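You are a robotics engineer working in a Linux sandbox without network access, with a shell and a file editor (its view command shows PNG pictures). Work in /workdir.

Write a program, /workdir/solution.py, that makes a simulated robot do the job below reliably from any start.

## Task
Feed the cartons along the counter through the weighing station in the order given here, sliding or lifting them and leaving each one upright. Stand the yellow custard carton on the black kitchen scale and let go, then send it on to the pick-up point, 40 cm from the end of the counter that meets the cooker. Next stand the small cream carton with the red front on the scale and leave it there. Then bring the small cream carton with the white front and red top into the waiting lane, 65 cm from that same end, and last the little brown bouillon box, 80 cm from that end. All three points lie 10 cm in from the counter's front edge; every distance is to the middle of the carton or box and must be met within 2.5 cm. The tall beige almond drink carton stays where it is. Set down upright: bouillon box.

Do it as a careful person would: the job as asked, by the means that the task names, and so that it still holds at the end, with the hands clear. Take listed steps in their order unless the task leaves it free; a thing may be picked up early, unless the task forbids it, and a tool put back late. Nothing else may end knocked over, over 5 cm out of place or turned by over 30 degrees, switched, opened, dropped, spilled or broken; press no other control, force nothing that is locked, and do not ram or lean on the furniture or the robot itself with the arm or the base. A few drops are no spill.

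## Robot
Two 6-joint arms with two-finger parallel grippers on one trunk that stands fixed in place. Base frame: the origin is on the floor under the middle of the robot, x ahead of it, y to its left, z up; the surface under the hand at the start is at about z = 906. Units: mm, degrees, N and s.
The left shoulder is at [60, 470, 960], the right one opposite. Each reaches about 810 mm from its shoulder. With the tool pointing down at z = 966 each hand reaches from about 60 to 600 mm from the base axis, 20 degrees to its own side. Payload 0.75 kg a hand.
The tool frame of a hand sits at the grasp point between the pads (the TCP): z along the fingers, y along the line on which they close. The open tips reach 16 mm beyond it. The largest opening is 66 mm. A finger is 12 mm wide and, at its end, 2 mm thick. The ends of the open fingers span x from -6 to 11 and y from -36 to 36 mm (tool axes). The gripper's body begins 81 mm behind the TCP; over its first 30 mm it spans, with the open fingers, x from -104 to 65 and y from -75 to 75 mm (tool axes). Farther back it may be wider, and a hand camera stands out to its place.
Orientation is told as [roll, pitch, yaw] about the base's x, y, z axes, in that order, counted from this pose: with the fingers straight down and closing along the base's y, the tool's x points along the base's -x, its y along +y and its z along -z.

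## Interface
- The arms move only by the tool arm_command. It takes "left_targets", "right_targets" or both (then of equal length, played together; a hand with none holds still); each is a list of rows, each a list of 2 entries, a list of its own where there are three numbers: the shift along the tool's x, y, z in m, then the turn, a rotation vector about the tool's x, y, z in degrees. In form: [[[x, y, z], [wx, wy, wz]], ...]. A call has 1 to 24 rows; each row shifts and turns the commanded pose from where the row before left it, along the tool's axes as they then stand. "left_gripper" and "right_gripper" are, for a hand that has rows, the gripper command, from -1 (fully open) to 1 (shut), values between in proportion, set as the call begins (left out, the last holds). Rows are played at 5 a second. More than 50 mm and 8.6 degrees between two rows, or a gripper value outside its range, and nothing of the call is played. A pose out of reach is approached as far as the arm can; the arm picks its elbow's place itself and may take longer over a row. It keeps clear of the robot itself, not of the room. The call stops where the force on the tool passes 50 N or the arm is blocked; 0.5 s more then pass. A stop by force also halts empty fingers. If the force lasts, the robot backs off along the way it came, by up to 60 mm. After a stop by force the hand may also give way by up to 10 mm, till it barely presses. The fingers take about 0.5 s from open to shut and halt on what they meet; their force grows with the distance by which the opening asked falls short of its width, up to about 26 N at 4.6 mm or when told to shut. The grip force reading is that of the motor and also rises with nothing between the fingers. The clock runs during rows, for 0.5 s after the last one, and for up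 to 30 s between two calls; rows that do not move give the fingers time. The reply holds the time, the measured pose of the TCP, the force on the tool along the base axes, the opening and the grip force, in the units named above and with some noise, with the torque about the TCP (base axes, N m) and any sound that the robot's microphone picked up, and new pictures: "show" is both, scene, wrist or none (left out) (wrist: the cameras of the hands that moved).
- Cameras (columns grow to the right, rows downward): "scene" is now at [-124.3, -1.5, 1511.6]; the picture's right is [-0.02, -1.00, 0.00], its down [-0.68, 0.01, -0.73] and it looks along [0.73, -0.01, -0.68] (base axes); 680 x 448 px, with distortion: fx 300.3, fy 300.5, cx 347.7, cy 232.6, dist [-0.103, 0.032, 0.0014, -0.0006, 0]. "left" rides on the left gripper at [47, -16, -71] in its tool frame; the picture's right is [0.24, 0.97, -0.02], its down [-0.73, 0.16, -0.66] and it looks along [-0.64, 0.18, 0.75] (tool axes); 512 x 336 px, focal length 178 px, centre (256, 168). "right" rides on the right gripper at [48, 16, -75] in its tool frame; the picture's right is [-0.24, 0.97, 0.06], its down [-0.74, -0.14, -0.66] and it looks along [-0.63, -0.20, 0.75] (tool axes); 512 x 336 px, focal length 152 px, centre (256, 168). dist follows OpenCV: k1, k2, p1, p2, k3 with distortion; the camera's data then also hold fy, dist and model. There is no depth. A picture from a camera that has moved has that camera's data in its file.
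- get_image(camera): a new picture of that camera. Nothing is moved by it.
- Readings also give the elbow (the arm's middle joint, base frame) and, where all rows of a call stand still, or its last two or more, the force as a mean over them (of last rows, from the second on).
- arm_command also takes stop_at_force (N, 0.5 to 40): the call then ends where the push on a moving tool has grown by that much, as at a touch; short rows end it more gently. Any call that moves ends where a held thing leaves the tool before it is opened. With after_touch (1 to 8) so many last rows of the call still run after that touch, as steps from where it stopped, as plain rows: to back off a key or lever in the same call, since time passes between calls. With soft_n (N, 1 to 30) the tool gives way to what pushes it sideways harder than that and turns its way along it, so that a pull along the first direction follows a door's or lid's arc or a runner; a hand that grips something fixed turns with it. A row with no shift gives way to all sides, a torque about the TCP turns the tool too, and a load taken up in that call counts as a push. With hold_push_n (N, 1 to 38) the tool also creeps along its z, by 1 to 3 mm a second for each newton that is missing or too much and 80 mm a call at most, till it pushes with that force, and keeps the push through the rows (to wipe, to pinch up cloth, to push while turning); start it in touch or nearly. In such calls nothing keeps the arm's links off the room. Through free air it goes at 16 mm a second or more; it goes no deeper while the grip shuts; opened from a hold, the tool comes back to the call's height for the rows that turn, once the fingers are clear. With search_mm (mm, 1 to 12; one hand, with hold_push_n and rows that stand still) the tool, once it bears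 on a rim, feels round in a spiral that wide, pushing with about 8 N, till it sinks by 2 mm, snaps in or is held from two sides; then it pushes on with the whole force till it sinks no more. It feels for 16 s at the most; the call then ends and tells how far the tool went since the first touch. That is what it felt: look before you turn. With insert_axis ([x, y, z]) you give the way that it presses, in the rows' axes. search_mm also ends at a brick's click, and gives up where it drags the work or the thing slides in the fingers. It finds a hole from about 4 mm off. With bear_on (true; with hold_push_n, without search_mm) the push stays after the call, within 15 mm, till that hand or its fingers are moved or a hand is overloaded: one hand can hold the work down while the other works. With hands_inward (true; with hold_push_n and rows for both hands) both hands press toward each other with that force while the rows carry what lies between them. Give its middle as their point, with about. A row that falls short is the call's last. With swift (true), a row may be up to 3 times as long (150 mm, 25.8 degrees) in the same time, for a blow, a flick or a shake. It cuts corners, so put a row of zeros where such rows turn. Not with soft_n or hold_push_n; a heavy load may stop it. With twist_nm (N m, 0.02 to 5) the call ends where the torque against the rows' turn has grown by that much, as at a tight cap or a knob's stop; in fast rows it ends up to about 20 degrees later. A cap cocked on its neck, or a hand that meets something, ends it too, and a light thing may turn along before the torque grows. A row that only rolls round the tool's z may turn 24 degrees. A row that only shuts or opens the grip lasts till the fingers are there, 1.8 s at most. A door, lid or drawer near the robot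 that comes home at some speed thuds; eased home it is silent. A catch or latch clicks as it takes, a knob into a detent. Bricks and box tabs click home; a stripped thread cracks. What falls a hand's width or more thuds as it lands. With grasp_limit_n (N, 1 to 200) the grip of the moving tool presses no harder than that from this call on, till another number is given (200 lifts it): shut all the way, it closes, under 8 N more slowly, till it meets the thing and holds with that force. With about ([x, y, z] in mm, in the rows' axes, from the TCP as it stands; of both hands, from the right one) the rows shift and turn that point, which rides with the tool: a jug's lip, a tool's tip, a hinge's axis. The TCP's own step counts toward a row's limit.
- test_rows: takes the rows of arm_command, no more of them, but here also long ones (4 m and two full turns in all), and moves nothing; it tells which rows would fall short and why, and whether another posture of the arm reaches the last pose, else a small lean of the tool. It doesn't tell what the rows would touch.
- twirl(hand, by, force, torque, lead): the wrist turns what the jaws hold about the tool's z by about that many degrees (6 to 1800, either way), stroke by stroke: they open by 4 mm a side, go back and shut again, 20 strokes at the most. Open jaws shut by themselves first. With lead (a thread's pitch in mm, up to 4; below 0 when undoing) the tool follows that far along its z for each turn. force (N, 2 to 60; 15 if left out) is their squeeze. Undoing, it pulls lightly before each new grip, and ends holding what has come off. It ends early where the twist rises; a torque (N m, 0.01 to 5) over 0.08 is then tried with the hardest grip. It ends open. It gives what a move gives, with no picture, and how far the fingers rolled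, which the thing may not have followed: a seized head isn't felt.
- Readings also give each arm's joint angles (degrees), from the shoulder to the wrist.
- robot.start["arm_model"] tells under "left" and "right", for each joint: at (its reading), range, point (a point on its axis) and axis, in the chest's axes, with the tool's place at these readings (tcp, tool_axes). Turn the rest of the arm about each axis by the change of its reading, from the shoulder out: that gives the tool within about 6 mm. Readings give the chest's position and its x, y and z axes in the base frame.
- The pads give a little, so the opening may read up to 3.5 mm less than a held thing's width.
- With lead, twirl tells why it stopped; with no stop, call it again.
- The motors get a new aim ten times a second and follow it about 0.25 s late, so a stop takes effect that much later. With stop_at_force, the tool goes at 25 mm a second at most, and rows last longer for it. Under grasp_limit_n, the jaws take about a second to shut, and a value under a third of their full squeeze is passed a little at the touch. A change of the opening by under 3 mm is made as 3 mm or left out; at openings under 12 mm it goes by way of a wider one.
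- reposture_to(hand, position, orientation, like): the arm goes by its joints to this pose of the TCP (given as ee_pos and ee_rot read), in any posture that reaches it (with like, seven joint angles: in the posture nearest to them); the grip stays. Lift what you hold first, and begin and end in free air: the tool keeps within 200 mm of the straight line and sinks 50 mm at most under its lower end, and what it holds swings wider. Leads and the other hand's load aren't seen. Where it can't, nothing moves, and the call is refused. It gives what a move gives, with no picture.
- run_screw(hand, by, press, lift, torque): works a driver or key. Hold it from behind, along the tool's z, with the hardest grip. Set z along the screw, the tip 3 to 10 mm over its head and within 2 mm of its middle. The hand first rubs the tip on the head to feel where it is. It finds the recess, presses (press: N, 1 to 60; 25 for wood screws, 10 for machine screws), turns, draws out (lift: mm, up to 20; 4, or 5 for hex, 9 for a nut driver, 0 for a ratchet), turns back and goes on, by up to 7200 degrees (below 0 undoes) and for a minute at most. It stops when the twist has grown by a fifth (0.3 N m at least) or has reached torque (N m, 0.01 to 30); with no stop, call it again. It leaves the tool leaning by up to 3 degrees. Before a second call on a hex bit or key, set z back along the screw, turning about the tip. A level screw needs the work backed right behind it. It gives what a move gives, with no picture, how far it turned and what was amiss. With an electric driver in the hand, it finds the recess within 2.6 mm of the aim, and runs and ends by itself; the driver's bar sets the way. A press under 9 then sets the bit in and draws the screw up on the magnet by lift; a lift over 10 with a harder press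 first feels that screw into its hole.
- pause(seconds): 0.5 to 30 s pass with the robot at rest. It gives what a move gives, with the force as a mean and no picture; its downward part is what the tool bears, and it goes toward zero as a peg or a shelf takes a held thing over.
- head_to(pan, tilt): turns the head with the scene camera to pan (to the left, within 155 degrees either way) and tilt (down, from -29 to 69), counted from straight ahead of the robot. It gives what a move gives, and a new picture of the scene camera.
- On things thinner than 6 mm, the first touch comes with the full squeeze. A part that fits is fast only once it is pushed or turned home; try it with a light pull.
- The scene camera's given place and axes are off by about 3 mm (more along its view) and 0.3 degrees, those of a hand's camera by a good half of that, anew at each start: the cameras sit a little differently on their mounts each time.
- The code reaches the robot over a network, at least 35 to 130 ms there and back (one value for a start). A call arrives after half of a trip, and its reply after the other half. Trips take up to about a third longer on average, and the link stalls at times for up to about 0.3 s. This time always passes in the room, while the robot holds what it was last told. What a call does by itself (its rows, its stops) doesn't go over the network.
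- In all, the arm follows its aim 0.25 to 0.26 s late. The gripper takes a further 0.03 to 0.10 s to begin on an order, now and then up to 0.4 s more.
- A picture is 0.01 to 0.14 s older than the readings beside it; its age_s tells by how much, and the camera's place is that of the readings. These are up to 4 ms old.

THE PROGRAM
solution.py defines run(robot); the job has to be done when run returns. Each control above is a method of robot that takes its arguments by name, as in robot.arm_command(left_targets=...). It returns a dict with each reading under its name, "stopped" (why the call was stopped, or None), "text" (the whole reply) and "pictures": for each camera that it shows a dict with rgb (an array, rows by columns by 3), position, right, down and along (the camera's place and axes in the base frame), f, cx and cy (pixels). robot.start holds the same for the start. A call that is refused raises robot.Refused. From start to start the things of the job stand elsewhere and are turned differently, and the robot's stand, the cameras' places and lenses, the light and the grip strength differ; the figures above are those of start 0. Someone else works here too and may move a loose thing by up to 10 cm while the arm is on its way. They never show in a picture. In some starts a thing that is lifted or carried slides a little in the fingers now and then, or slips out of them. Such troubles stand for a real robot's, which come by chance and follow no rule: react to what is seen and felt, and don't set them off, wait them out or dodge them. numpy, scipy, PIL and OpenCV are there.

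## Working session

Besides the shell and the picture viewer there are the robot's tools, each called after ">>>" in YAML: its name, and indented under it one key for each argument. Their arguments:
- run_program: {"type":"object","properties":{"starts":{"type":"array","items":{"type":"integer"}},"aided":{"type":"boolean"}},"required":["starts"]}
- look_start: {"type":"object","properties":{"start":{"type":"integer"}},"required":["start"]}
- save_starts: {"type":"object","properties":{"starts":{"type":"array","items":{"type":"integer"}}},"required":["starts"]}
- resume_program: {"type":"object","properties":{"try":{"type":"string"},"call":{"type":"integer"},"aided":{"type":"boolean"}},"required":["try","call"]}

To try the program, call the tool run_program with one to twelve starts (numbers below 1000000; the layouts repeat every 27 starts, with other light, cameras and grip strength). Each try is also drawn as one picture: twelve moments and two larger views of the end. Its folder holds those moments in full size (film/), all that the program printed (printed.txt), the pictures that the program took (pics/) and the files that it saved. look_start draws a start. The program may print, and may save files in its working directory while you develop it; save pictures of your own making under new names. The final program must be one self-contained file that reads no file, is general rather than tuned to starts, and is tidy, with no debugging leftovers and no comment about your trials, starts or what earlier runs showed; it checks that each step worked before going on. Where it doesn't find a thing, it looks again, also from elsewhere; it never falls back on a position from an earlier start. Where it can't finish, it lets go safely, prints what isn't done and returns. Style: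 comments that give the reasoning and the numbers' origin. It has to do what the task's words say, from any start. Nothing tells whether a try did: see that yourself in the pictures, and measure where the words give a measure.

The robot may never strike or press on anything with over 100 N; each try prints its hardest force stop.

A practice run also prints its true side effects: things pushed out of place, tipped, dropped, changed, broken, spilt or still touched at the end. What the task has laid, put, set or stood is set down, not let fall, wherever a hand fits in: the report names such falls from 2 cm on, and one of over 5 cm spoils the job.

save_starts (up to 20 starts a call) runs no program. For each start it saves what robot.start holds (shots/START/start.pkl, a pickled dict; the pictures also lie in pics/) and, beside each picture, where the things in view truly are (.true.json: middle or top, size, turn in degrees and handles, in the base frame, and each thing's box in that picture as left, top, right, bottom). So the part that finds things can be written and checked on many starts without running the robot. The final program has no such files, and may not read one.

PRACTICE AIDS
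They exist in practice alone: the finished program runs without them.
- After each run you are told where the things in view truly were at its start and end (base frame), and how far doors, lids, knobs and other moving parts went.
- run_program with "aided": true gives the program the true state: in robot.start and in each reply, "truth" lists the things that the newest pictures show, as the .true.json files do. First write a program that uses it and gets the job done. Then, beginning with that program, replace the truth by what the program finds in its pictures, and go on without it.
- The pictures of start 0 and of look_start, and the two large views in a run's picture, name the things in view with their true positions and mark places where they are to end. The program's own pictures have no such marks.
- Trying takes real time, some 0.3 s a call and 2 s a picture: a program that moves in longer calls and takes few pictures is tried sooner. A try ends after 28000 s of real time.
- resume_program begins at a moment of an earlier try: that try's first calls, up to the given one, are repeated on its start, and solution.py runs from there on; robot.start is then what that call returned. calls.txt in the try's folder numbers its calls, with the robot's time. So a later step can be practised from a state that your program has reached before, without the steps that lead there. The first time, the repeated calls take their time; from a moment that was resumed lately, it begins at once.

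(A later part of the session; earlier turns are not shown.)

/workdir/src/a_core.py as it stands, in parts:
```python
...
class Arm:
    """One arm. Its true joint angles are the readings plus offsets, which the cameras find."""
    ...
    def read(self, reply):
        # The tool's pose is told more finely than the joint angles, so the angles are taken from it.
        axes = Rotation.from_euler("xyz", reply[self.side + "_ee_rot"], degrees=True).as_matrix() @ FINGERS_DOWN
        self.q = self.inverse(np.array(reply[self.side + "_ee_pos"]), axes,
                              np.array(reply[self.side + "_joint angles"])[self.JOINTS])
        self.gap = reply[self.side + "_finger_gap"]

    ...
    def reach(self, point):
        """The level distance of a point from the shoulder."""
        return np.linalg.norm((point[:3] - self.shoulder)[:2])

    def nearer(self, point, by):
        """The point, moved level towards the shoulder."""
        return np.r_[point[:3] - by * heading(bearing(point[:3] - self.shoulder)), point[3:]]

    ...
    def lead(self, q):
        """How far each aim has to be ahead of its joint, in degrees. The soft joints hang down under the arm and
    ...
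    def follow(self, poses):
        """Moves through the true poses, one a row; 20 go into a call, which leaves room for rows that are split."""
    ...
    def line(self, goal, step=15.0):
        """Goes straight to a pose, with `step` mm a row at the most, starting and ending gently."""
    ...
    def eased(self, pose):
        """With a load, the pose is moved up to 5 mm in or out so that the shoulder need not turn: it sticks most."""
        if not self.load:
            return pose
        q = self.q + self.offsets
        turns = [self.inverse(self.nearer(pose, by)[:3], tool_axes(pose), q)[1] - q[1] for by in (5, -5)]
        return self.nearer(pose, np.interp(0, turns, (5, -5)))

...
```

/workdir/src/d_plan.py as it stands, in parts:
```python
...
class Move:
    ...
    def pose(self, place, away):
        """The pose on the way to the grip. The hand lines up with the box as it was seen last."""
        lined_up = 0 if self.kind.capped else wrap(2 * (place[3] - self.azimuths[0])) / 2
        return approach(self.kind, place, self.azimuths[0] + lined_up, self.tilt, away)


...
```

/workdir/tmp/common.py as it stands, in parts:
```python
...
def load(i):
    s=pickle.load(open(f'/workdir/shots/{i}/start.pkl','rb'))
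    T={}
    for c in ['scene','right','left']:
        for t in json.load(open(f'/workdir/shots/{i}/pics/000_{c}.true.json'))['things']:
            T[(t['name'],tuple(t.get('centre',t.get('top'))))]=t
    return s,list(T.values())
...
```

>>> run_program:
  starts: [328,344,346,353,334]
  aided: true

```text
start 328: the program ran to its end; ended at 389 s after 205 calls; force stops 0; side effects: none; picture: runs/035_start328/film.png
truly, at the start (base frame, mm): custard carton middle [514.0, -85.0, 971.0], turned -94.0 degrees; kitchen scale pan top [572.0, 99.0, 922.0], turned -86.0 degrees; counter worktop top [588.0, 27.0, 904.0], turned -84.0 degrees; light cream carton middle [505.0, -179.0, 971.0], turned -133.0 degrees; light cream carton middle [485.0, -331.0, 971.0], turned -26.0 degrees; bouillon box middle [352.0, -394.0, 940.0], turned -84.0 degrees; lid middle [485.0, -331.0, 1035.0], turned -26.0 degrees; lid middle [505.0, -179.0, 1035.0], turned -133.0 degrees; kitchen scale tare button middle [471.0, 38.0, 923.0], slid to -0.0 (shut 0.0, open 2.0); lid middle [514.0, -85.0, 1035.0], turned -94.0 degrees; blender speed dial middle [617.0, -249.0, 989.0], turned to 0.0 degrees (shut 0.0, open 120.0); kitchen scale middle [554.0, 98.0, 913.0], turned -86.0 degrees; blender jug middle [704.0, -288.0, 1157.0], turned -99.0 degrees; blender lid middle [708.0, -264.0, 1267.0], turned -99.0 degrees; blender middle [708.0, -264.0, 979.0], turned -99.0 degrees
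truly, at the end (base frame, mm): custard carton middle [362.0, 146.0, 971.0], turned -92.0 degrees; kitchen scale pan top [572.0, 99.0, 922.0], turned -86.0 degrees; counter worktop top [588.0, 27.0, 904.0], turned -84.0 degrees; light cream carton middle [572.0, 94.0, 989.0], turned -118.0 degrees; light cream carton middle [389.0, -107.0, 971.0], turned 4.0 degrees; bouillon box middle [402.0, -256.0, 940.0], turned -87.0 degrees; saucepan lid middle [362.0, 719.0, 1040.0], turned 6.0 degrees; mug middle [152.0, -766.0, 952.0], turned 47.0 degrees; sponge middle [-75.0, -771.0, 921.0]; saucepan middle [444.0, 727.0, 973.0], turned 6.0 degrees; cooker oven dial middle [207.0, 623.0, 827.0], turned to 0.0 degrees (shut 0.0, open 260.0); kettle switch middle [64.0, -942.0, 942.0], turned to 0.0 degrees (shut 0.0, open 14.0); kettle lid middle [126.0, -1033.0, 1119.0], turned to -0.0 degrees (shut 0.0, open 82.0); cooker front right knob middle [195.0, 739.0, 827.0], turned to 0.0 degrees (shut 0.0, open 160.0); kettle middle [98.0, -1035.0, 1018.0], turned -174.0 degrees; top sink unit drawer middle [32.0, -887.0, 782.0], slid to 0.0 (shut 0.0, open 475.0)
truly, parts that move: kitchen scale tare button slides from 0 (shut) to 2 (open) mm: -0 at the start, -0 to -0 on the way, -0 at the end; blender speed dial turns from 0 (shut) to 120 (open) degrees: 0 at the start, 0 to 0 on the way, 0 at the end; cooker oven dial turns from 0 (shut) to 260 (open) degrees: 0 at the start, 0 to 0 on the way, 0 at the end; cooker front right knob turns from 0 (shut) to 160 (open) degrees: 0 at the start, 0 to 0 on the way, 0 at the end; cooker back right knob turns from 0 (shut) to 160 (open) degrees: 0 at the start, 0 to 0 on the way, 0 at the end; top sink unit drawer slides from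 0 (shut) to 475 (open) mm: 0 at the start, 0 to 0 on the way, 0 at the end; top counter drawer slides from 0 (shut) to 475 (open) mm: 0 at the start, 0 to 0 on the way, 0 at the end; kettle lid turns from 0 (shut) to 82 (open) degrees: -0 at the start, -0 to -0 on the way, -0 at the end

start 344: the program ran to its end; ended at 189 s after 88 calls; force stops 4, the hardest at 50 N; side effects: passata carton tipped; picture: runs/035_start344/film.png
truly, at the start (base frame, mm): custard carton middle [579.0, -165.0, 977.0], turned -93.0 degrees; kitchen scale pan top [634.0, -6.0, 928.0], turned -102.0 degrees; counter worktop top [627.0, -8.0, 910.0], turned -83.0 degrees; light cream carton middle [596.0, -314.0, 977.0], turned -172.0 degrees; light cream carton middle [562.0, -452.0, 977.0], turned 172.0 degrees; bouillon box middle [438.0, -503.0, 946.0], turned -83.0 degrees; saucepan lid middle [389.0, 680.0, 1046.0], turned 7.0 degrees; saucepan middle [471.0, 689.0, 979.0], turned 7.0 degrees; lid middle [562.0, -452.0, 1041.0], turned 172.0 degrees; lid middle [596.0, -314.0, 1041.0], turned -172.0 degrees; wooden spatula middle [702.0, 433.0, 1068.0], turned 143.0 degrees; slotted spoon middle [688.0, 381.0, 1081.0], turned -157.0 degrees; lid middle [579.0, -165.0, 1041.0], turned -93.0 degrees; cooker oven dial middle [235.0, 581.0, 833.0], turned to 0.0 degrees (shut 0.0, open 260.0); whisk middle [735.0, 435.0, 1064.0], turned 124.0 degrees; wooden spoon middle [743.0, 352.0, 1069.0], turned -83.0 degrees
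truly, at the end (base frame, mm): custard carton middle [454.0, 11.0, 934.0], turned -24.0 degrees; kitchen scale pan top [634.0, -6.0, 928.0], turned -102.0 degrees; counter worktop top [627.0, -8.0, 910.0], turned -83.0 degrees; light cream carton middle [596.0, -314.0, 977.0], turned -172.0 degrees; light cream carton middle [562.0, -452.0, 977.0], turned 172.0 degrees; bouillon box middle [438.0, -503.0, 946.0], turned -83.0 degrees; saucepan lid middle [389.0, 680.0, 1046.0], turned 7.0 degrees; mug middle [179.0, -752.0, 958.0], turned 57.0 degrees; saucepan middle [471.0, 689.0, 979.0], turned 7.0 degrees; sponge middle [-21.0, -884.0, 927.0]; cooker oven dial middle [235.0, 581.0, 833.0], turned to 0.0 degrees (shut 0.0, open 260.0); cooker front right knob middle [222.0, 697.0, 833.0], turned to 0.0 degrees (shut 0.0, open 160.0); kettle switch middle [120.0, -985.0, 948.0], turned to 0.0 degrees (shut 0.0, open 14.0); cooker back right knob middle [209.0, 812.0, 833.0], turned to 0.0 degrees (shut 0.0, open 160.0); kettle lid middle [183.0, -1076.0, 1125.0], turned to -0.0 degrees (shut 0.0, open 82.0)
truly, parts that move: cooker oven dial turns from 0 (shut) to 260 (open) degrees: 0 at the start, 0 to 0 on the way, 0 at the end; cooker front right knob turns from 0 (shut) to 160 (open) degrees: 0 at the start, 0 to 0 on the way, 0 at the end; cooker back right knob turns from 0 (shut) to 160 (open) degrees: 0 at the start, 0 to 0 on the way, 0 at the end; kitchen scale tare button slides from 0 (shut) to 2 (open) mm: -0 at the start, -0 to -0 on the way, -0 at the end; blender speed dial turns from 0 (shut) to 120 (open) degrees: 0 at the start, 0 to 0 on the way, 0 at the end; top counter drawer slides from 0 (shut) to 475 (open) mm: 0 at the start, 0 to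 0 on the way, 0 at the end; kettle switch turns from 0 (shut) to 14 (open) degrees: 0 at the start, 0 to 0 on the way, 0 at the end; kettle lid turns from 0 (shut) to 82 (open) degrees: -0 at the start, -0 to -0 on the way, -0 at the end
The right arm stopped while moving the custard carton: stopped in row 3 (right hand): the force on the tool passed its limit at 50 N (the readings are from after the stop); the commanded pose is now the measured one
Stopped: not found standing: custard carton.
Not done: custard carton to the point 400 mm from the cooker.
Not done: red-fronted cream carton to the scale.
Not done: white-fronted cream carton to the point 650 mm from the cooker.
Not done: bouillon box to the point 800 mm from the cooker.

start 346: the program ran to its end; ended at 302 s after 182 calls; force stops 1, the hardest at 50 N; side effects: none; picture: runs/035_start346/film.png
truly, at the start (base frame, mm): custard carton middle [637.0, -291.0, 983.0], turned -93.0 degrees; kitchen scale pan top [702.0, -120.0, 934.0], turned -96.0 degrees; counter worktop top [679.0, -147.0, 916.0], turned -84.0 degrees; light cream carton middle [629.0, -424.0, 983.0], turned 113.0 degrees; light cream carton middle [604.0, -508.0, 983.0], turned 120.0 degrees; bouillon box middle [538.0, -588.0, 952.0], turned -84.0 degrees; saucepan lid middle [448.0, 543.0, 1052.0], turned 6.0 degrees; saucepan middle [531.0, 552.0, 985.0], turned 6.0 degrees; cooker oven dial middle [294.0, 447.0, 839.0], turned to 0.0 degrees (shut 0.0, open 260.0); cooker front right knob middle [282.0, 563.0, 839.0], turned to 0.0 degrees (shut 0.0, open 160.0); lid middle [637.0, -291.0, 1047.0], turned -93.0 degrees; lid middle [629.0, -424.0, 1047.0], turned 113.0 degrees; cooker back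 right knob middle [270.0, 678.0, 839.0], turned to 0.0 degrees (shut 0.0, open 160.0); lid middle [604.0, -508.0, 1047.0], turned 120.0 degrees; kitchen scale tare button middle [593.0, -164.0, 935.0], slid to -0.0 (shut 0.0, open 2.0)
truly, at the end (base frame, mm): custard carton middle [458.0, -30.0, 983.0], turned -35.0 degrees; kitchen scale pan top [702.0, -120.0, 934.0], turned -96.0 degrees; counter worktop top [679.0, -147.0, 916.0], turned -84.0 degrees; light cream carton middle [699.0, -125.0, 1001.0], turned 160.0 degrees; light cream carton middle [480.0, -279.0, 983.0], turned 137.0 degrees; bouillon box middle [500.0, -435.0, 952.0], turned -58.0 degrees; saucepan lid middle [448.0, 543.0, 1052.0], turned 6.0 degrees; saucepan middle [531.0, 552.0, 985.0], turned 6.0 degrees; mug middle [204.0, -900.0, 964.0], turned 47.0 degrees; cooker front right knob middle [282.0, 563.0, 839.0], turned to 0.0 degrees (shut 0.0, open 160.0); cooker back right knob middle [270.0, 678.0, 839.0], turned to 0.0 degrees (shut 0.0, open 160.0); sponge middle [20.0, -949.0, 933.0]; cooker oven dial middle [294.0, 447.0, 839.0], turned to 0.0 degrees (shut 0.0, open 260.0); cooker back left knob middle [258.0, 794.0, 839.0], turned to 0.0 degrees (shut 0.0, open 160.0)
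truly, parts that move: cooker oven dial turns from 0 (shut) to 260 (open) degrees: 0 at the start, 0 to 0 on the way, 0 at the end; cooker front right knob turns from 0 (shut) to 160 (open) degrees: 0 at the start, 0 to 0 on the way, 0 at the end; cooker back right knob turns from 0 (shut) to 160 (open) degrees: 0 at the start, 0 to 0 on the way, 0 at the end; kitchen scale tare button slides from 0 (shut) to 2 (open) mm: -0 at the start, -0 to -0 on the way, -0 at the end; cooker back left knob turns from 0 (shut) to 160 (open) degrees: 0 at the start, 0 to 0 on the way, 0 at the end; top counter drawer slides from 0 (shut) to 475 (open) mm: 0 at the start, 0 to 0 on the way, 0 at the end; blender speed dial turns from 0 (shut) to 120 (open) degrees: 0 at the start, 0 to 0 on the way, 0 at the end
The right arm stopped while moving the custard carton: stopped in row 5 (right hand): the held thing left the tool; the commanded pose is now the measured one
The right arm stopped while moving the white-fronted cream carton: stopped in row 1 (right hand): the held thing left the tool; the commanded pose is now the measured one

start 353: the program ran to its end; ended at 449 s after 209 calls; force stops 0; side effects: none; picture: runs/035_start353/film.png
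truly, at the start (base frame, mm): custard carton middle [675.0, -92.0, 980.0], turned -92.0 degrees; kitchen scale pan top [693.0, 78.0, 932.0], turned -82.0 degrees; counter worktop top [632.0, -15.0, 914.0], turned -84.0 degrees; light cream carton middle [675.0, -216.0, 980.0], turned -69.0 degrees; light cream carton middle [646.0, -339.0, 980.0], turned -125.0 degrees; bouillon box middle [547.0, -410.0, 950.0], turned -84.0 degrees; kitchen scale tare button middle [598.0, 9.0, 933.0], slid to -0.0 (shut 0.0, open 2.0); lid middle [646.0, -339.0, 1045.0], turned -125.0 degrees; lid middle [675.0, -216.0, 1045.0], turned -69.0 degrees; lid middle [675.0, -92.0, 1045.0], turned -92.0 degrees; kitchen scale middle [675.0, 76.0, 923.0], turned -82.0 degrees
truly, at the end (base frame, mm): custard carton middle [408.0, 112.0, 980.0], turned -97.0 degrees; kitchen scale pan top [693.0, 78.0, 932.0], turned -82.0 degrees; counter worktop top [632.0, -15.0, 914.0], turned -84.0 degrees; light cream carton middle [683.0, 85.0, 998.0], turned -59.0 degrees; light cream carton middle [434.0, -146.0, 980.0], turned -96.0 degrees; bouillon box middle [444.0, -293.0, 950.0], turned -109.0 degrees; saucepan lid middle [404.0, 676.0, 1049.0], turned 6.0 degrees; sponge middle [-29.0, -815.0, 930.0]; saucepan middle [487.0, 684.0, 983.0], turned 6.0 degrees; mug middle [144.0, -875.0, 961.0], turned 41.0 degrees; cooker oven dial middle [249.0, 580.0, 837.0], turned to 0.0 degrees (shut 0.0, open 260.0); cooker front right knob middle [238.0, 696.0, 837.0], turned to 0.0 degrees (shut 0.0, open 160.0); kettle switch middle [111.0, -985.0, 952.0], turned to 0.0 degrees (shut 0.0, open 14.0); cooker back right knob middle [226.0, 812.0, 837.0], turned to 0.0 degrees (shut 0.0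, open 160.0); kettle lid middle [172.0, -1076.0, 1128.0], turned to -0.0 degrees (shut 0.0, open 82.0)
truly, parts that move: kitchen scale tare button slides from 0 (shut) to 2 (open) mm: -0 at the start, -0 to -0 on the way, -0 at the end; cooker oven dial turns from 0 (shut) to 260 (open) degrees: 0 at the start, 0 to 0 on the way, 0 at the end; cooker front right knob turns from 0 (shut) to 160 (open) degrees: 0 at the start, 0 to 0 on the way, 0 at the end; cooker back right knob turns from 0 (shut) to 160 (open) degrees: 0 at the start, 0 to 0 on the way, 0 at the end; blender speed dial turns from 0 (shut) to 120 (open) degrees: 0 at the start, 0 to 0 on the way, 0 at the end; top counter drawer slides from 0 (shut) to 475 (open) mm: 0 at the start, 0 to 0 on the way, 0 at the end; kettle lid turns from 0 (shut) to 82 (open) degrees: -0 at the start, -0 to -0 on the way, -0 at the end; kettle switch turns from 0 (shut) to 14 (open) degrees: 0 at the start, 0 to 0 on the way, 0 at the end

start 334: the program ran to its end; ended at 242 s after 130 calls; force stops 0; side effects: none; picture: runs/035_start334/film.png
truly, at the start (base frame, mm): custard carton middle [594.0, -196.0, 976.0], turned -78.0 degrees; kitchen scale pan top [642.0, -34.0, 928.0], turned -101.0 degrees; counter worktop top [627.0, -29.0, 910.0], turned -85.0 degrees; light cream carton middle [599.0, -321.0, 976.0], turned 171.0 degrees; light cream carton middle [598.0, -451.0, 976.0], turned -11.0 degrees; bouillon box middle [443.0, -492.0, 946.0], turned -85.0 degrees; saucepan lid middle [407.0, 665.0, 1045.0], turned 5.0 degrees; saucepan middle [490.0, 672.0, 978.0], turned 5.0 degrees; lid middle [599.0, -321.0, 1041.0], turned 171.0 degrees; lid middle [594.0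, -196.0, 1041.0], turned -78.0 degrees; cooker oven dial middle [251.0, 570.0, 833.0], turned to 0.0 degrees (shut 0.0, open 260.0); slotted spoon middle [730.0, 452.0, 1081.0], turned 158.0 degrees; lid middle [598.0, -451.0, 1041.0], turned -11.0 degrees; wooden spoon middle [749.0, 394.0, 1068.0], turned -127.0 degrees; wooden spatula middle [776.0, 480.0, 1067.0], turned 98.0 degrees; cooker front right knob middle [240.0, 686.0, 833.0], turned to 0.0 degrees (shut 0.0, open 160.0)
truly, at the end (base frame, mm): custard carton middle [402.0, 91.0, 976.0], turned -24.0 degrees; counter worktop top [627.0, -29.0, 910.0], turned -85.0 degrees; light cream carton middle [631.0, -40.0, 994.0], turned -144.0 degrees; light cream carton middle [427.0, -157.0, 976.0], turned 28.0 degrees; bouillon box middle [441.0, -303.0, 946.0], turned -60.0 degrees; saucepan lid middle [407.0, 665.0, 1045.0], turned 5.0 degrees; mug middle [137.0, -851.0, 957.0], turned 42.0 degrees; sponge middle [-44.0, -821.0, 926.0]; saucepan middle [490.0, 672.0, 978.0], turned 5.0 degrees; cooker oven dial middle [251.0, 570.0, 833.0], turned to 0.0 degrees (shut 0.0, open 260.0); cooker front right knob middle [240.0, 686.0, 833.0], turned to 0.0 degrees (shut 0.0, open 160.0); kettle switch middle [95.0, -993.0, 948.0], turned to 0.0 degrees (shut 0.0, open 14.0); cooker back right knob middle [230.0, 802.0, 833.0], turned to 0.0 degrees (shut 0.0, open 160.0); kettle lid middle [155.0, -1085.0, 1124.0], turned to -0.0 degrees (shut 0.0, open 82.0)
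truly, parts that move: cooker oven dial turns from 0 (shut) to 260 (open) degrees: 0 at the start, 0 to 0 on the way, 0 at the end; cooker front right knob turns from 0 (shut) to 160 (open) degrees: 0 at the start, 0 to 0 on the way, 0 at the end; cooker back right knob turns from 0 (shut) to 160 (open) degrees: 0 at the start, 0 to 0 on the way, 0 at the end; blender speed dial turns from 0 (shut) to 120 (open) degrees: 0 at the start, 0 to 0 on the way, 0 at the end; kitchen scale tare button slides from 0 (shut) to 2 (open) mm: -0 at the start, -0 to -0 on the way, -0 at the end; top counter drawer slides from 0 (shut) to 475 (open) mm: 0 at the start, 0 to 0 on the way, 0 at the end; microwave door turns from 0 (shut) to 100 (open) degrees: 0 at the start, 0 to 0 on the way, 0 at the end; kettle switch turns from 0 (shut) to 14 (open) degrees: 0 at the start, 0 to 0 on the way, 0 at the end
```

```bash
cd /workdir && for d in $(ls -d runs/* | tail -5); do echo == $d; awk '$3=="cus" || $6>4' $d/tilt.txt | cut -d' ' -f1-8,13-; done
```

```text
== runs/035_start328
113.8 r cus r593 tilt 0 foot 915 gap 25.9 pan [[572.0, 99.0, 922.0]]
115.7 r cus r575 tilt 1 foot 928 gap 25.9 pan [[572.0, 99.0, 922.0]]
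117.7 r cus r568 tilt 1 foot 934 gap 25.9 pan [[572.0, 99.0, 922.0]]
120.3 r cus r565 tilt 1 foot 904 gap 25.9 pan [[572.0, 99.0, 922.0]]
178.1 l cus r580 tilt 0 foot 933 gap 25.9 pan [[572.0, 99.0, 922.0]]
180.4 l cus r522 tilt 1 foot 929 gap 25.9 pan [[572.0, 99.0, 922.0]]
182.6 l cus r552 tilt 1 foot 945 gap 25.9 pan [[572.0, 99.0, 922.0]]
184.8 l cus r627 tilt 0 foot 938 gap 25.9 pan [[572.0, 99.0, 922.0]]
186.4 l cus r626 tilt 0 foot 922 gap 25.9 pan [[572.0, 99.0, 922.0]]
212.0 l cus r627 tilt 0 foot 938 gap 25.9 pan [[572.0, 99.0, 922.0]]
215.2 l cus r538 tilt 1 foot 930 gap 25.9 pan [[572.0, 99.0, 922.0]]
217.8 l cus r441 tilt 0 foot 925 gap 25.9 pan [[572.0, 99.0, 922.0]]
220.0 l cus r438 tilt 1 foot 904 gap 25.9 pan [[572.0, 99.0, 922.0]]
221.0 l cus r438 tilt 1 foot 904 gap 25.9 pan [[572.0, 99.0, 922.0]]
222.1 l cus r438 tilt 0 foot 904 gap 25.9 pan [[572.0, 99.0, 922.0]]
223.1 l cus r439 tilt 0 foot 904 gap 25.9 pan [[572.0, 99.0, 922.0]]
== runs/035_start334
93.0 r cus r600 tilt 0 foot 923 gap 25.8 pan [[642.0, -34.0, 928.0]]
94.5 r cus r621 tilt 1 foot 944 gap 25.8 pan [[642.0, -34.0, 928.0]]
97.2 r cus r708 tilt 1 foot 941 gap 25.8 pan [[642.0, -34.0, 928.0]]
99.0 r cus r708 tilt 0 foot 928 gap 25.8 pan [[642.0, -34.0, 928.0]]
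124.4 r cus r669 tilt 0 foot 928 gap 25.6 pan []
126.1 r cus r672 tilt 0 foot 943 gap 25.6 pan []
128.1 r cus r673 tilt 1 foot 933 gap 25.6 pan []
130.1 r cus r658 tilt 1 foot 943 gap 25.6 pan []
132.4 r cus r657 tilt 1 foot 933 gap 25.6 pan []
134.4 r cus r652 tilt 1 foot 910 gap 25.6 pan []
== runs/035_start344
91.7 r cus r600 tilt 2 foot 919 gap 25.4 pan [[634.0, -6.0, 928.0]]
92.7 r cus r600 tilt 1 foot 926 gap 25.4 pan [[634.0, -6.0, 928.0]]
94.1 r cus r624 tilt 0 foot 952 gap 25.4 pan [[634.0, -6.0, 928.0]]
96.7 r cus r718 tilt 1 foot 940 gap 25.4 pan [[634.0, -6.0, 928.0]]
98.3 r cus r719 tilt 0 foot 928 gap 25.4 pan [[634.0, -6.0, 928.0]]
129.8 r cus r669 tilt 0 foot 928 gap 25.1 pan []
131.4 r cus r670 tilt 1 foot 943 gap 25.1 pan []
133.4 r cus r707 tilt 1 foot 942 gap 25.1 pan []
134.8 r cus r694 tilt 1 foot 928 gap 25.1 pan []
137.7 r cus r690 tilt 1 foot 940 gap 25.1 pan []
140.6 r cus r687 tilt 2 foot 942 gap 25.1 pan []
143.4 r cus r688 tilt 2 foot 945 gap 25.1 pan []
146.2 r cus r684 tilt 2 foot 924 gap 25.1 pan []
== runs/035_start346
94.1 r cus r603 tilt 0 foot 916 gap 0.0 pan [[702.0, -120.0, 934.0]]
115.6 r cus r606 tilt 1 foot 925 gap 25.5 pan [[702.0, -120.0, 934.0]]
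116.6 r cus r606 tilt 0 foot 930 gap 25.2 pan [[702.0, -120.0, 934.0]]
118.2 r cus r634 tilt 1 foot 952 gap 25.2 pan [[702.0, -120.0, 934.0]]
121.0 r cus r715 tilt 1 foot 948 gap 25.2 pan [[702.0, -120.0, 934.0]]
122.6 r cus r715 tilt 0 foot 934 gap 25.2 pan [[702.0, -120.0, 934.0]]
150.2 r cus r672 tilt 0 foot 934 gap 25.9 pan []
151.9 r cus r674 tilt 1 foot 946 gap 25.9 pan []
153.9 r cus r683 tilt 1 foot 934 gap 25.9 pan []
155.3 r cus r673 tilt 1 foot 934 gap 25.9 pan []
158.0 r cus r666 tilt 4 foot 977 gap 25.9 pan []
159.2 r cus r661 tilt 1 foot 952 gap 25.9 pan []
160.2 r cus r661 tilt 1 foot 947 gap 25.9 pan []
161.2 r cus r663 tilt 1 foot 952 gap 25.9 pan []
164.6 r cus r616 tilt 1 foot 929 gap 25.9 pan []
167.0 r cus r591 tilt 1 foot 932 gap 25.9 pan []
168.6 r cus r587 tilt 2 foot 922 gap 25.9 pan []
169.6 r cus r586 tilt 1 foot 916 gap 25.9 pan []
== runs/035_start353
115.7 r cus r698 tilt 0 foot 914 gap 25.6 pan [[693.0, 78.0, 932.0]]
118.6 r cus r670 tilt 1 foot 914 gap 25.6 pan [[693.0, 78.0, 932.0]]
120.2 r cus r673 tilt 0 foot 928 gap 25.6 pan [[693.0, 78.0, 932.0]]
122.7 r cus r630 tilt 1 foot 944 gap 25.6 pan [[693.0, 78.0, 932.0]]
125.3 r cus r663 tilt 2 foot 944 gap 25.6 pan [[693.0, 78.0, 932.0]]
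126.4 r cus r662 tilt 1 foot 933 gap 25.6 pan [[693.0, 78.0, 932.0]]
128.2 r cus r660 tilt 1 foot 914 gap 25.6 pan [[693.0, 78.0, 932.0]]
190.9 l cus r621 tilt 1 foot 927 gap 25.9 pan [[693.0, 78.0, 932.0]]
192.0 l cus r620 tilt 0 foot 931 gap 25.9 pan [[693.0, 78.0, 932.0]]
193.8 l cus r610 tilt 1 foot 944 gap 25.9 pan [[693.0, 78.0, 932.0]]
197.1 l cus r730 tilt 1 foot 952 gap 25.9 pan [[693.0, 78.0, 932.0]]
199.2 l cus r729 tilt 0 foot 932 gap 25.9 pan [[693.0, 78.0, 932.0]]
245.2 l cus r697 tilt 1 foot 932 gap 25.8 pan [[693.0, 78.0, 932.0]]
248.3 l cus r671 tilt 2 foot 931 gap 25.9 pan [[693.0, 78.0, 932.0]]
249.9 l cus r674 tilt 2 foot 949 gap 25.9 pan [[693.0, 78.0, 932.0]]
252.6 l cus r594 tilt 2 foot 943 gap 25.9 pan [[693.0, 78.0, 932.0]]
255.0 l cus r503 tilt 2 foot 932 gap 25.9 pan [[693.0, 78.0, 932.0]]
256.9 l cus r498 tilt 1 foot 918 gap 25.9 pan [[693.0, 78.0, 932.0]]
```

```bash
cd /workdir && cat tmp/sh.py; cat > tmp/j1.py <<'E'
import pickle,sys,numpy as np
np.set_printoptions(precision=1,suppress=True,linewidth=220)
L=pickle.load(open(sys.argv[1]+'/log.pkl','rb'));t0,t1=float(sys.argv[2]),float(sys.argv[3]);s=sys.argv[4] if len(sys.argv)>4 else 'right';t=0
for e in L:
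    if e[0]=='arm_command':
        r=e[2];t=r['time']
        if t0<t<t1:
            p=np.array(r[s+'_ee_pos']);print(t,p,'r%.0f'%np.hypot(p[0]-60,abs(p[1]-(470 if s=='left' else -470))),'q',np.array(r[s+'_joint angles'])[[0,1,3,4,5]],'F',np.array(r[s+'_wrist_force']),(r['stopped'] or '')[:17])
    if e[0]=='note' and e[1]=='send' and t0<t<t1: d=e[2];print('      aims sh',d['aims'][:,1],'lag',(d['aims'][-1]-d['q'])[:3])
E
python3 tmp/j1.py runs/035_start344 120 160; python3 tmp/j1.py runs/035_start346 145 170; grep -n PLAN runs/035_start34[46]/trace.txt
```

```text
import pickle,glob,numpy as np,sys
np.set_printoptions(precision=1,suppress=True,linewidth=220)
rows=[]
for f in sorted(sum((glob.glob(f'runs/{p}_start*/log.pkl') for p in sys.argv[2:]),[])):
    L=pickle.load(open(f,'rb'));n=-1;last=None
    for name,k,r in L:
        if name!='note': n+=1;rep=r
        elif k=='send': last=r
        elif k=='follow' and r['load']>5 and last['gap']>19 and len(last['aims'])>3:
            a=np.vstack([last['aim0'],last['aims']])[:,1];d=np.diff(a)[:-1];s=last['side']
            p=np.array(rep[s+'_ee_pos']);reach=np.hypot(p[0]-60,p[1]-(470 if s=='left' else -470))
            if d.sum()<-2: rows.append((f[5:-8],n,s[0],len(d),d[-3:].mean(),last['q'][1],reach,(last['aims'][-1]-last['q'])[1],(r['got']-r['want'])[2],np.linalg.norm(last['force'])))
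for r in sorted(rows,key=lambda r:r[8])[:int(sys.argv[1])]: print(*r[:4],'rate %.1f q1 %.0f reach %.0f lag %.1f dz %.0f F %.0f'%r[4:])
A=np.array([r[4:] for r in rows]);print(len(A))
for lo,hi in((-9,-2.5),(-2.5,-2),(-2,-1.5),(-1.5,-1),(-1,0)):
    for r0,r1 in((0,600),(600,640),(640,800)):
        B=A[(A[:,0]>=lo)&(A[:,0]<hi)&(A[:,2]>=r0)&(A[:,2]<r1)]
        if len(B): print((lo,hi),(r0,r1),len(B),'lag',B[:,3].mean().round(1),B[:,3].min().round(1),'dz',B[:,4].mean().round(1),B[:,4].min().round(1))
123.2 [ 624.4  -22.6 1069.6] r720 q [33.1 40.6 52.4 50.6 25.5] F [ 1.9 -0.3  4.1] 
      aims sh [40. 40. 40. 40. 40. 40. 40.] lag [ 0.2 -0.6  1.1]
125.2 [ 624.4  -22.5 1069.7] r720 q [33.1 40.6 52.4 51.  25.6] F [5.9 3.5 5.1] 
      aims sh [40. 40. 40. 40. 40. 40. 40.] lag [ 0.2 -0.6  1.1]
129.8 [ 587.5  -56.1 1069.5] r670 q [32.5 28.7 72.9 67.2 21.1] F [22.8 13.1 -4.7] 
      aims sh [38.3 36.4 35.9 35.2 34.4 33.6 32.7 31.8 30.8 29.9 29.1 28.3 27.5 26.9 26.4 26.  25.7 25.7 25.7] lag [-0.  -3.   0.4]
131.4 [ 587.5  -53.9 1084.2] r672 q [32.4 28.6 70.  60.8 23.3] F [ -6.7  -1.3 -11.7] 
      aims sh [25.6 25.6 25.7 25.7 25.7] lag [-0.  -2.9 -0.5]
133.4 [ 566.9   24.8 1083.9] r708 q [37.1 39.1 52.6 57.2 32.1] F [-25.1 -16.9  -8.1] 
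      aims sh [29.6 31.2 33.  34.9 37.  37.7 37.7] lag [ 0.3 -1.4  0.4]
134.8 [ 529.1   43.5 1070.7] r696 q [39.5 37.1 57.8 61.6 33.7] F [28.7 23.6 -4.4] 
      aims sh [34.1 33.4 32.8 32.8] lag [ 0.2 -4.4  0.9]
136.1 [ 507.4   54.3 1071. ] r689 q [40.9 36.3 59.  63.  35.5] F [-8.9 -6.  -3.2] stopped in row 4 
137.7 [ 510.    55.6 1082.4] r692 q [40.9 36.3 57.8 63.5 35.2] F [ -6.3  -5.2 -12.2] 
      aims sh [33.3 33.5 33.9 34.2 34.2] lag [ 0.5 -2.2 -0.7]
138.8 [ 495.5   61.1 1070.5] r687 q [41.8 36.  59.8 64.3 36.1] F [-7.2 -7.1 -2.7] stopped in row 3 
140.6 [ 497.6   61.5 1084.7] r688 q [41.6 36.  57.8 63.4 36.7] F [  6.7   7.5 -16.1] 
      aims sh [33.8 31.7 31.6 31.7 31.8 31.8] lag [ 0.3 -4.1 -0.6]
141.6 [ 491.2   63.3 1069.3] r686 q [42.  36.  59.9 64.6 36.5] F [-16.2 -11.8  -7.2] stopped in row 3 
143.4 [ 494.7   65.1 1087.7] r689 q [42.  36.  57.5 63.9 36.4] F [  3.6   4.7 -15.4] 
      aims sh [33.8 31.6 31.8 32.4 32.6 32.6] lag [ 0.3 -3.3 -0.3]
144.5 [ 487.8   65.1 1068.5] r685 q [42.3 36.  60.  64.4 36.7] F [-19.8 -16.8  -7.1] stopped in row 3 
146.2 [ 484.7   68.1 1066.8] r686 q [42.8 35.5 62.2 68.9 34.9] F [18.5 15.8  2.8] 
      aims sh [32.3 33.4 34.2 34.4 34.4 34.4] lag [-0.  -1.1  1.2]
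148.3 [ 482.7   68.3 1064.7] r684 q [42.8 35.5 62.3 68.6 35.2] F [-2.2 -0.3 -0.8] 
      aims sh [35.2 35.2 35.2 35.2 35.2 35.2 35.2] lag [-0.1 -0.3  1.1]
150.8 [ 465.4  -36.6 1116.5] r593 q [36.1 18.8 72.2 47.8 48.6] F [18.5 14.9  4.5] 
      aims sh [32.5 30.8 28.5 25.9 23.4 21.1 19.4 18.2 17.8 17.8] lag [ 0.2 -0.9 -0.2]
156.0 [ 258.4 -462.7 1177.8] r199 q [  0.4 -25.7  91.9   1.9 113.7] F [ 9.5  0.8 11.3] 
      aims sh [ 12.6   7.7   3.   -1.4  -5.6  -9.6 -13.5 -17.3 -21.  -24.7 -24.7 -24.7 -24.7 -24.7 -24.7 -24.7] lag [ 2.7  1.  -1.4]
159.6 [  60.  -679.6 1171.7] r210 q [-91.  -22.9  91.1   1.2 113.9] F [0.7 0.7 2.7] 
      aims sh [-23.1 -23.1 -23.1 -23.1 -23.1 -23.1 -23.1 -23.1 -23.1 -23.1 -23.1 -23.1 -23.1 -23.1 -23.1] lag [ 3.3 -0.2 -2.4]
145.8 [ 685.6 -124.2 1071.9] r715 q [26.3 37.4 56.9 31.2 18.3] F [-15.2  -5.1   0.4] 
      aims sh [38. 38. 38. 38. 38. 38. 38.] lag [ 0.1  0.6 -0.4]
150.2 [ 648.7 -144.8 1071.8] r673 q [26.  27.9 72.9 44.7 13.9] F [22.5  8.6 -4.8] 
      aims sh [36.3 34.5 34.  33.4 32.7 31.9 31.  30.2 29.3 28.5 27.8 27.1 26.4 25.9 25.5 25.3 25.2 25.2] lag [-0.1 -2.6  0.4]
151.9 [ 650.7 -143.9 1084.3] r675 q [26.  27.8 70.9 40.2 15. ] F [  0.1   3.  -11.2] 
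      aims sh [25.2 25.2 25.3 25.3 25.3] lag [-0.2 -2.5 -1. ]
153.9 [ 619.1  -75.3 1071.4] r684 q [31.6 30.9 67.5 44.2 18.2] F [29.4 15.5 -7.7] 
      aims sh [27.2 28.5 29.5 30.5 31.6 27.5 27.5] lag [-0.1 -3.4 -0.7]
155.3 [ 600.   -66.6 1071.1] r674 q [32.6 28.8 71.  50.5 18.4] F [ 40.3  23.2 -12.1] 
      aims sh [26.3 25.1 23.5 23.5] lag [ 0.1 -5.3  0.6]
156.2 [ 593.3  -65.8 1071.2] r669 q [32.9 27.9 72.4 51.1 18.7] F [-17.8  -8.1  -4.1] stopped in row 2 
158.0 [ 592.8  -68.3 1115.3] r667 q [32.8 25.4 70.8 53.  18.1] F [  0.2   0.5 -11.8] 
      aims sh [25.2 22.5 22.5 22.6 22.7 22.7] lag [ 0.1 -2.7 -0.8]
159.2 [ 588.4  -71.3 1089. ] r662 q [32.7 25.4 74.1 54.  17.8] F [2.3 1.2 1.3] 
      aims sh [23.9 25.2 25.2] lag [-0.  -0.2  0.2]
160.2 [ 589.2  -71.8 1084. ] r662 q [32.7 25.8 74.1 53.3 17.8] F [-8.2 -5.  -2.4] 
      aims sh [25.5 25.5] lag [-0.  -0.2 -0.2]
161.2 [ 587.6  -66.2 1089.3] r664 q [33.1 26.  72.8 51.5 18.6] F [-18.2 -10.4  -6.6] 
      aims sh [25.8 25.8] lag [ 0.1 -0.2 -0.3]
164.6 [ 503.1  -40.9 1064.4] r617 q [38.  18.6 89.1 78.5 19.3] F [17.  13.5 -7.1] 
      aims sh [22.8 22.1 21.4 20.7 20.  19.3 18.7 18.1 17.5 16.9 16.4 16.1 15.7 15.7] lag [ 0.2 -2.8  0.1]
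167.0 [ 451.3  -26.2 1067. ] r592 q [41.9 14.1 95.3 82.9 20.5] F [14.3 13.5 -8. ] 
      aims sh [14.8 14.4 13.9 13.4 12.9 12.5 12.  11.5 11.5] lag [ 0.1 -2.6  0.1]
168.6 [ 447.1  -28.6 1056.9] r587 q [41.7 14.1 98.1 93.7 21.3] F [0.5 1.6 1.6] 
      aims sh [12.  12.7 13.5 13.9 13.9] lag [ 0.  -0.2  0.1]
169.6 [ 448.3  -30.  1051.1] r587 q [41.6 14.4 98.1 91.3 20.9] F [-4.6 -4.  -1.5] 
      aims sh [14.2 14.2] lag [ 0.1 -0.2 -0. ]
runs/035_start344/trace.txt:4: 17 PLAN custa right tilt 70 az [ 8. 39.] via [623 274] goal [551 304  18] lift 14.0 2s
runs/035_start344/trace.txt:16: 40 PLAN custa right tilt 70 az [54. 89.] via [502 256] goal [400 100   0] lift 14.0 8s
runs/035_start346/trace.txt:4: 17 PLAN custa right tilt 70 az [-5. 29.] via [603 288] goal [524 323  18] lift 14.0 2s
runs/035_start346/trace.txt:14: 33 PLAN custa right tilt 70 az [-5. 29.] via [603 290] goal [524 323  18] lift 14.0 2s
runs/035_start346/trace.txt:26: 56 PLAN custa right tilt 70 az [36. 63.] via [474 273] goal [400 100   0] lift 14.0 5s
runs/035_start346/trace.txt:41: 94 PLAN red-f right tilt 70 az [-18.  29.] via [669 275] goal [524 323  18] lift 14.0 4s
runs/035_start346/trace.txt:53:121 PLAN white right tilt 42 az [-4. 25.] via [773 148] goal [650 100   0] lift 14.0 0s
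runs/035_start346/trace.txt:64:139 PLAN white right tilt 42 az [-4. 25.] via [771 137] goal [650 100   0] lift 14.0 0s
runs/035_start346/trace.txt:76:162 PLAN bouil right tilt 10 az [276. 301.] via [884 112] goal [800 100   0] lift 14.0 0s
```

View /workdir/runs/035_start344/film.png

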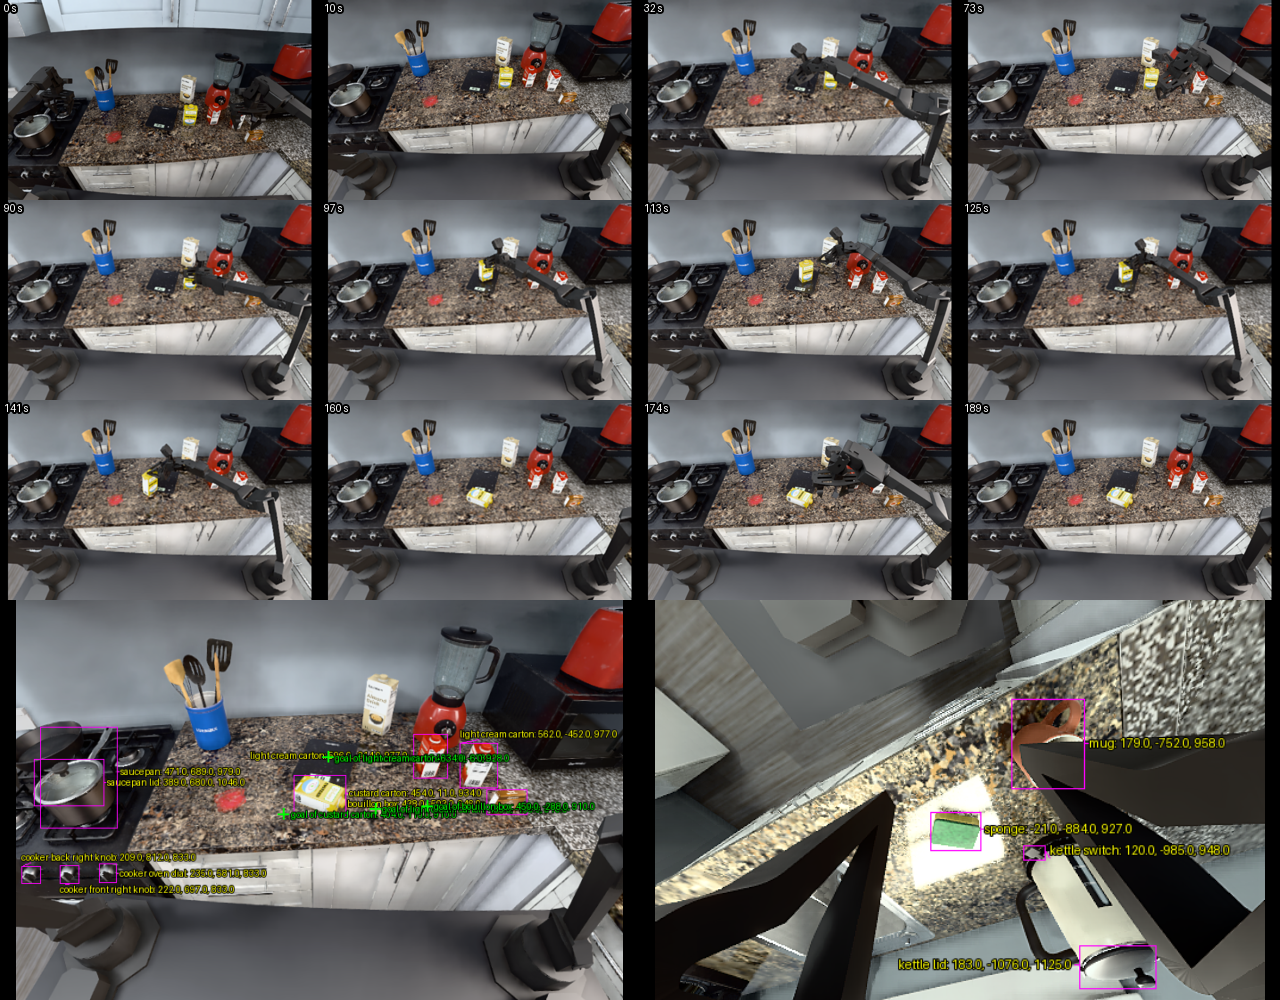

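```bash
cd /workdir && grep -n "131.4\|129.8\|125.2" runs/035_start344/calls.txt; grep -n "151.9" runs/035_start346/calls.txt; cat > tmp/mkx.py <<'E'
# builds a resume experiment: mkx.py rundir time bodyfile
import pickle,sys,numpy as np,subprocess
L=pickle.load(open(sys.argv[1]+'/log.pkl','rb'));T=float(sys.argv[2]);t=0
for e in L:
    if e[0]=='arm_command': t=e[2]['time']
    if e[0]=='note' and e[1]=='send' and abs(t-T)<0.01: d=e[2]
s={k:v for k,v in L[0][2].items() if k!='truth'}
src=''.join(open('/workdir/src/'+f).read() for f in('a_core.py','b_calib.py','c_see.py','d_plan.py'))
src+=f'''
import pickle
S,D=pickle.loads({pickle.dumps((s,d))!r})
def mkarm(robot):
    np.set_printoptions(precision=1,suppress=True,linewidth=200)
    for p in S['pictures'].values(): p['rgb']=np.zeros((336,512,3),np.uint8)
    class R: start=S
    a=Arm(R,D['side']);a.robot=robot;a.offsets=D['off'];a.load=D['load'];a.sense=D['sense'];a.read(robot.start);a.aim=D['aims'][-1]
    a.sag=np.clip(a.aim-a.q-a.lead(a.q),-2.5,2.5);f=a.send
    def send(aims,**o):
        q0=a.q.copy();r=f(aims,**o);p=a.pose()
        print(r['time'],len(aims),'r%.0f z%.0f q1 %.1f dq %.1f lag %.1f'%(a.reach(p),p[2],a.q[1],a.q[1]-q0[1],(a.aim-a.q)[1]),np.array(r[a.side+'_wrist_force']));return r
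    a.send=send
    return a
'''+open(sys.argv[3]).read()
open('/workdir/solution.py','w').write(src)
E
cat > tmp/x1.py <<'E'
def run(robot):
    a=mkarm(robot);p=a.eased(a.pose()+[0,0,25,0,0]);a.line(p,6)
    for k in range(7):
        P=np.array([a.nearer(p,2*(i+1)) for i in range(8)]);p=P[-1]
        try: a.follow(P)
        except Stop as e: print('stop',a.q[1]);p=np.r_[a.pose()[:2],p[2:]];a.line(a.eased(p),6)
E
python3 tmp/mkx.py runs/035_start344 131.4 tmp/x1.py; python3 - <<'E'
from PIL import Image
import glob
print([f[-13:] for f in sorted(glob.glob('/workdir/runs/035_start344/pics/*_scene.png'))])
E
```

```text
49:49 125.2 s arm_command
50:50 125.2 s get_image
51:51 129.8 s arm_command
53:53 131.4 s arm_command
69:69 151.9 s arm_command
70:70 151.9 s get_image
['000_scene.png', '005_scene.png', '006_scene.png', '021_scene.png', '024_scene.png', '033_scene.png', '052_scene.png', '061_scene.png', '091_scene.png', '094_scene.png', '097_scene.png', '101_scene.png']
```

>>> resume_program:
  try: "035_start344"
  call: 53

```text
start 344: the program ran to its end; ended at 150 s after 8 calls; force stops 0; side effects: passata carton/cap is still touched; picture: runs/036_start344/film.png
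truly, at the start (base frame, mm): custard carton middle [579.0, -165.0, 977.0], turned -93.0 degrees; kitchen scale pan top [634.0, -6.0, 928.0], turned -102.0 degrees; counter worktop top [627.0, -8.0, 910.0], turned -83.0 degrees; light cream carton middle [596.0, -314.0, 977.0], turned -172.0 degrees; light cream carton middle [562.0, -452.0, 977.0], turned 172.0 degrees; bouillon box middle [438.0, -503.0, 946.0], turned -83.0 degrees; saucepan lid middle [389.0, 680.0, 1046.0], turned 7.0 degrees; saucepan middle [471.0, 689.0, 979.0], turned 7.0 degrees; lid middle [562.0, -452.0, 1041.0], turned 172.0 degrees; lid middle [596.0, -314.0, 1041.0], turned -172.0 degrees; wooden spatula middle [702.0, 433.0, 1068.0], turned 143.0 degrees; slotted spoon middle [688.0, 381.0, 1081.0], turned -157.0 degrees; lid middle [579.0, -165.0, 1041.0], turned -93.0 degrees; cooker oven dial middle [235.0, 581.0, 833.0], turned to 0.0 degrees (shut 0.0, open 260.0); whisk middle [735.0, 435.0, 1064.0], turned 124.0 degrees; wooden spoon middle [743.0, 352.0, 1069.0], turned -83.0 degrees
truly, at the end (base frame, mm): custard carton middle [499.0, -115.0, 1035.0], turned -60.0 degrees; kitchen scale pan top [634.0, -6.0, 928.0], turned -102.0 degrees; counter worktop top [627.0, -8.0, 910.0], turned -83.0 degrees; light cream carton middle [596.0, -314.0, 977.0], turned -172.0 degrees; light cream carton middle [562.0, -452.0, 977.0], turned 172.0 degrees; bouillon box middle [438.0, -503.0, 946.0], turned -83.0 degrees; lid middle [501.0, -117.0, 1099.0], turned -60.0 degrees; kitchen scale tare button middle [521.0, -37.0, 929.0], slid to -0.0 (shut 0.0, open 2.0); kitchen scale middle [616.0, -2.0, 919.0], turned -102.0 degrees; saucepan lid middle [389.0, 680.0, 1046.0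], turned 7.0 degrees; saucepan middle [471.0, 689.0, 979.0], turned 7.0 degrees; lid middle [839.0, -183.0, 1111.0], turned -126.0 degrees; cooker oven dial middle [235.0, 581.0, 833.0], turned to 0.0 degrees (shut 0.0, open 260.0); cooker front right knob middle [222.0, 697.0, 833.0], turned to 0.0 degrees (shut 0.0, open 160.0); almond drink carton middle [839.0, -183.0, 1012.0], turned -126.0 degrees; cooker back right knob middle [209.0, 812.0, 833.0], turned to 0.0 degrees (shut 0.0, open 160.0)
truly, parts that move: cooker oven dial turns from 0 (shut) to 260 (open) degrees: 0 at the start, 0 to 0 on the way, 0 at the end; cooker front right knob turns from 0 (shut) to 160 (open) degrees: 0 at the start, 0 to 0 on the way, 0 at the end; cooker back right knob turns from 0 (shut) to 160 (open) degrees: 0 at the start, 0 to 0 on the way, 0 at the end; kitchen scale tare button slides from 0 (shut) to 2 (open) mm: -0 at the start, -0 to -0 on the way, -0 at the end; blender speed dial turns from 0 (shut) to 120 (open) degrees: 0 at the start, 0 to 0 on the way, 0 at the end; top counter drawer slides from 0 (shut) to 475 (open) mm: 0 at the start, 0 to 0 on the way, 0 at the end
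133.6 8 r673 z1106 q1 28.5 dq -0.1 lag -2.5 [-10.8  -4.1 -12.9]
135.9 9 r658 z1092 q1 26.0 dq -2.5 lag -3.7 [24.9 14.9 -3.9]
138.3 9 r641 z1105 q1 21.6 dq -4.3 lag -3.6 [24.5 14.5 -3.5]
140.7 9 r625 z1105 q1 18.5 dq -3.2 lag -3.4 [24.3 13.  -4.7]
143.0 9 r609 z1104 q1 15.6 dq -2.9 lag -3.5 [22.3 12.2 -3.7]
145.4 9 r593 z1106 q1 12.4 dq -3.2 lag -3.3 [20.8 11.9 -3. ]
147.8 9 r576 z1105 q1 9.4 dq -3.0 lag -3.0 [19.4 11.6 -4.2]
150.1 9 r560 z1104 q1 6.5 dq -2.9 lag -2.8 [20.  11.5 -3.6]
```

```bash
cd /workdir && grep -n "137.7" runs/035_start344/calls.txt; cat > tmp/x2.py <<'E'
def run(robot):
    a=mkarm(robot)
    for k in range(14):
        aim=a.aim+[0,-0.6,0,0,0,0]
        try: a.send([(a.aim+aim)/2,aim,aim,aim])
        except Stop as e: print('stop',a.q[1],e)
E
python3 tmp/mkx.py runs/035_start344 137.7 tmp/x2.py
```

```text
60:60 137.7 s arm_command
61:61 137.7 s get_image
```

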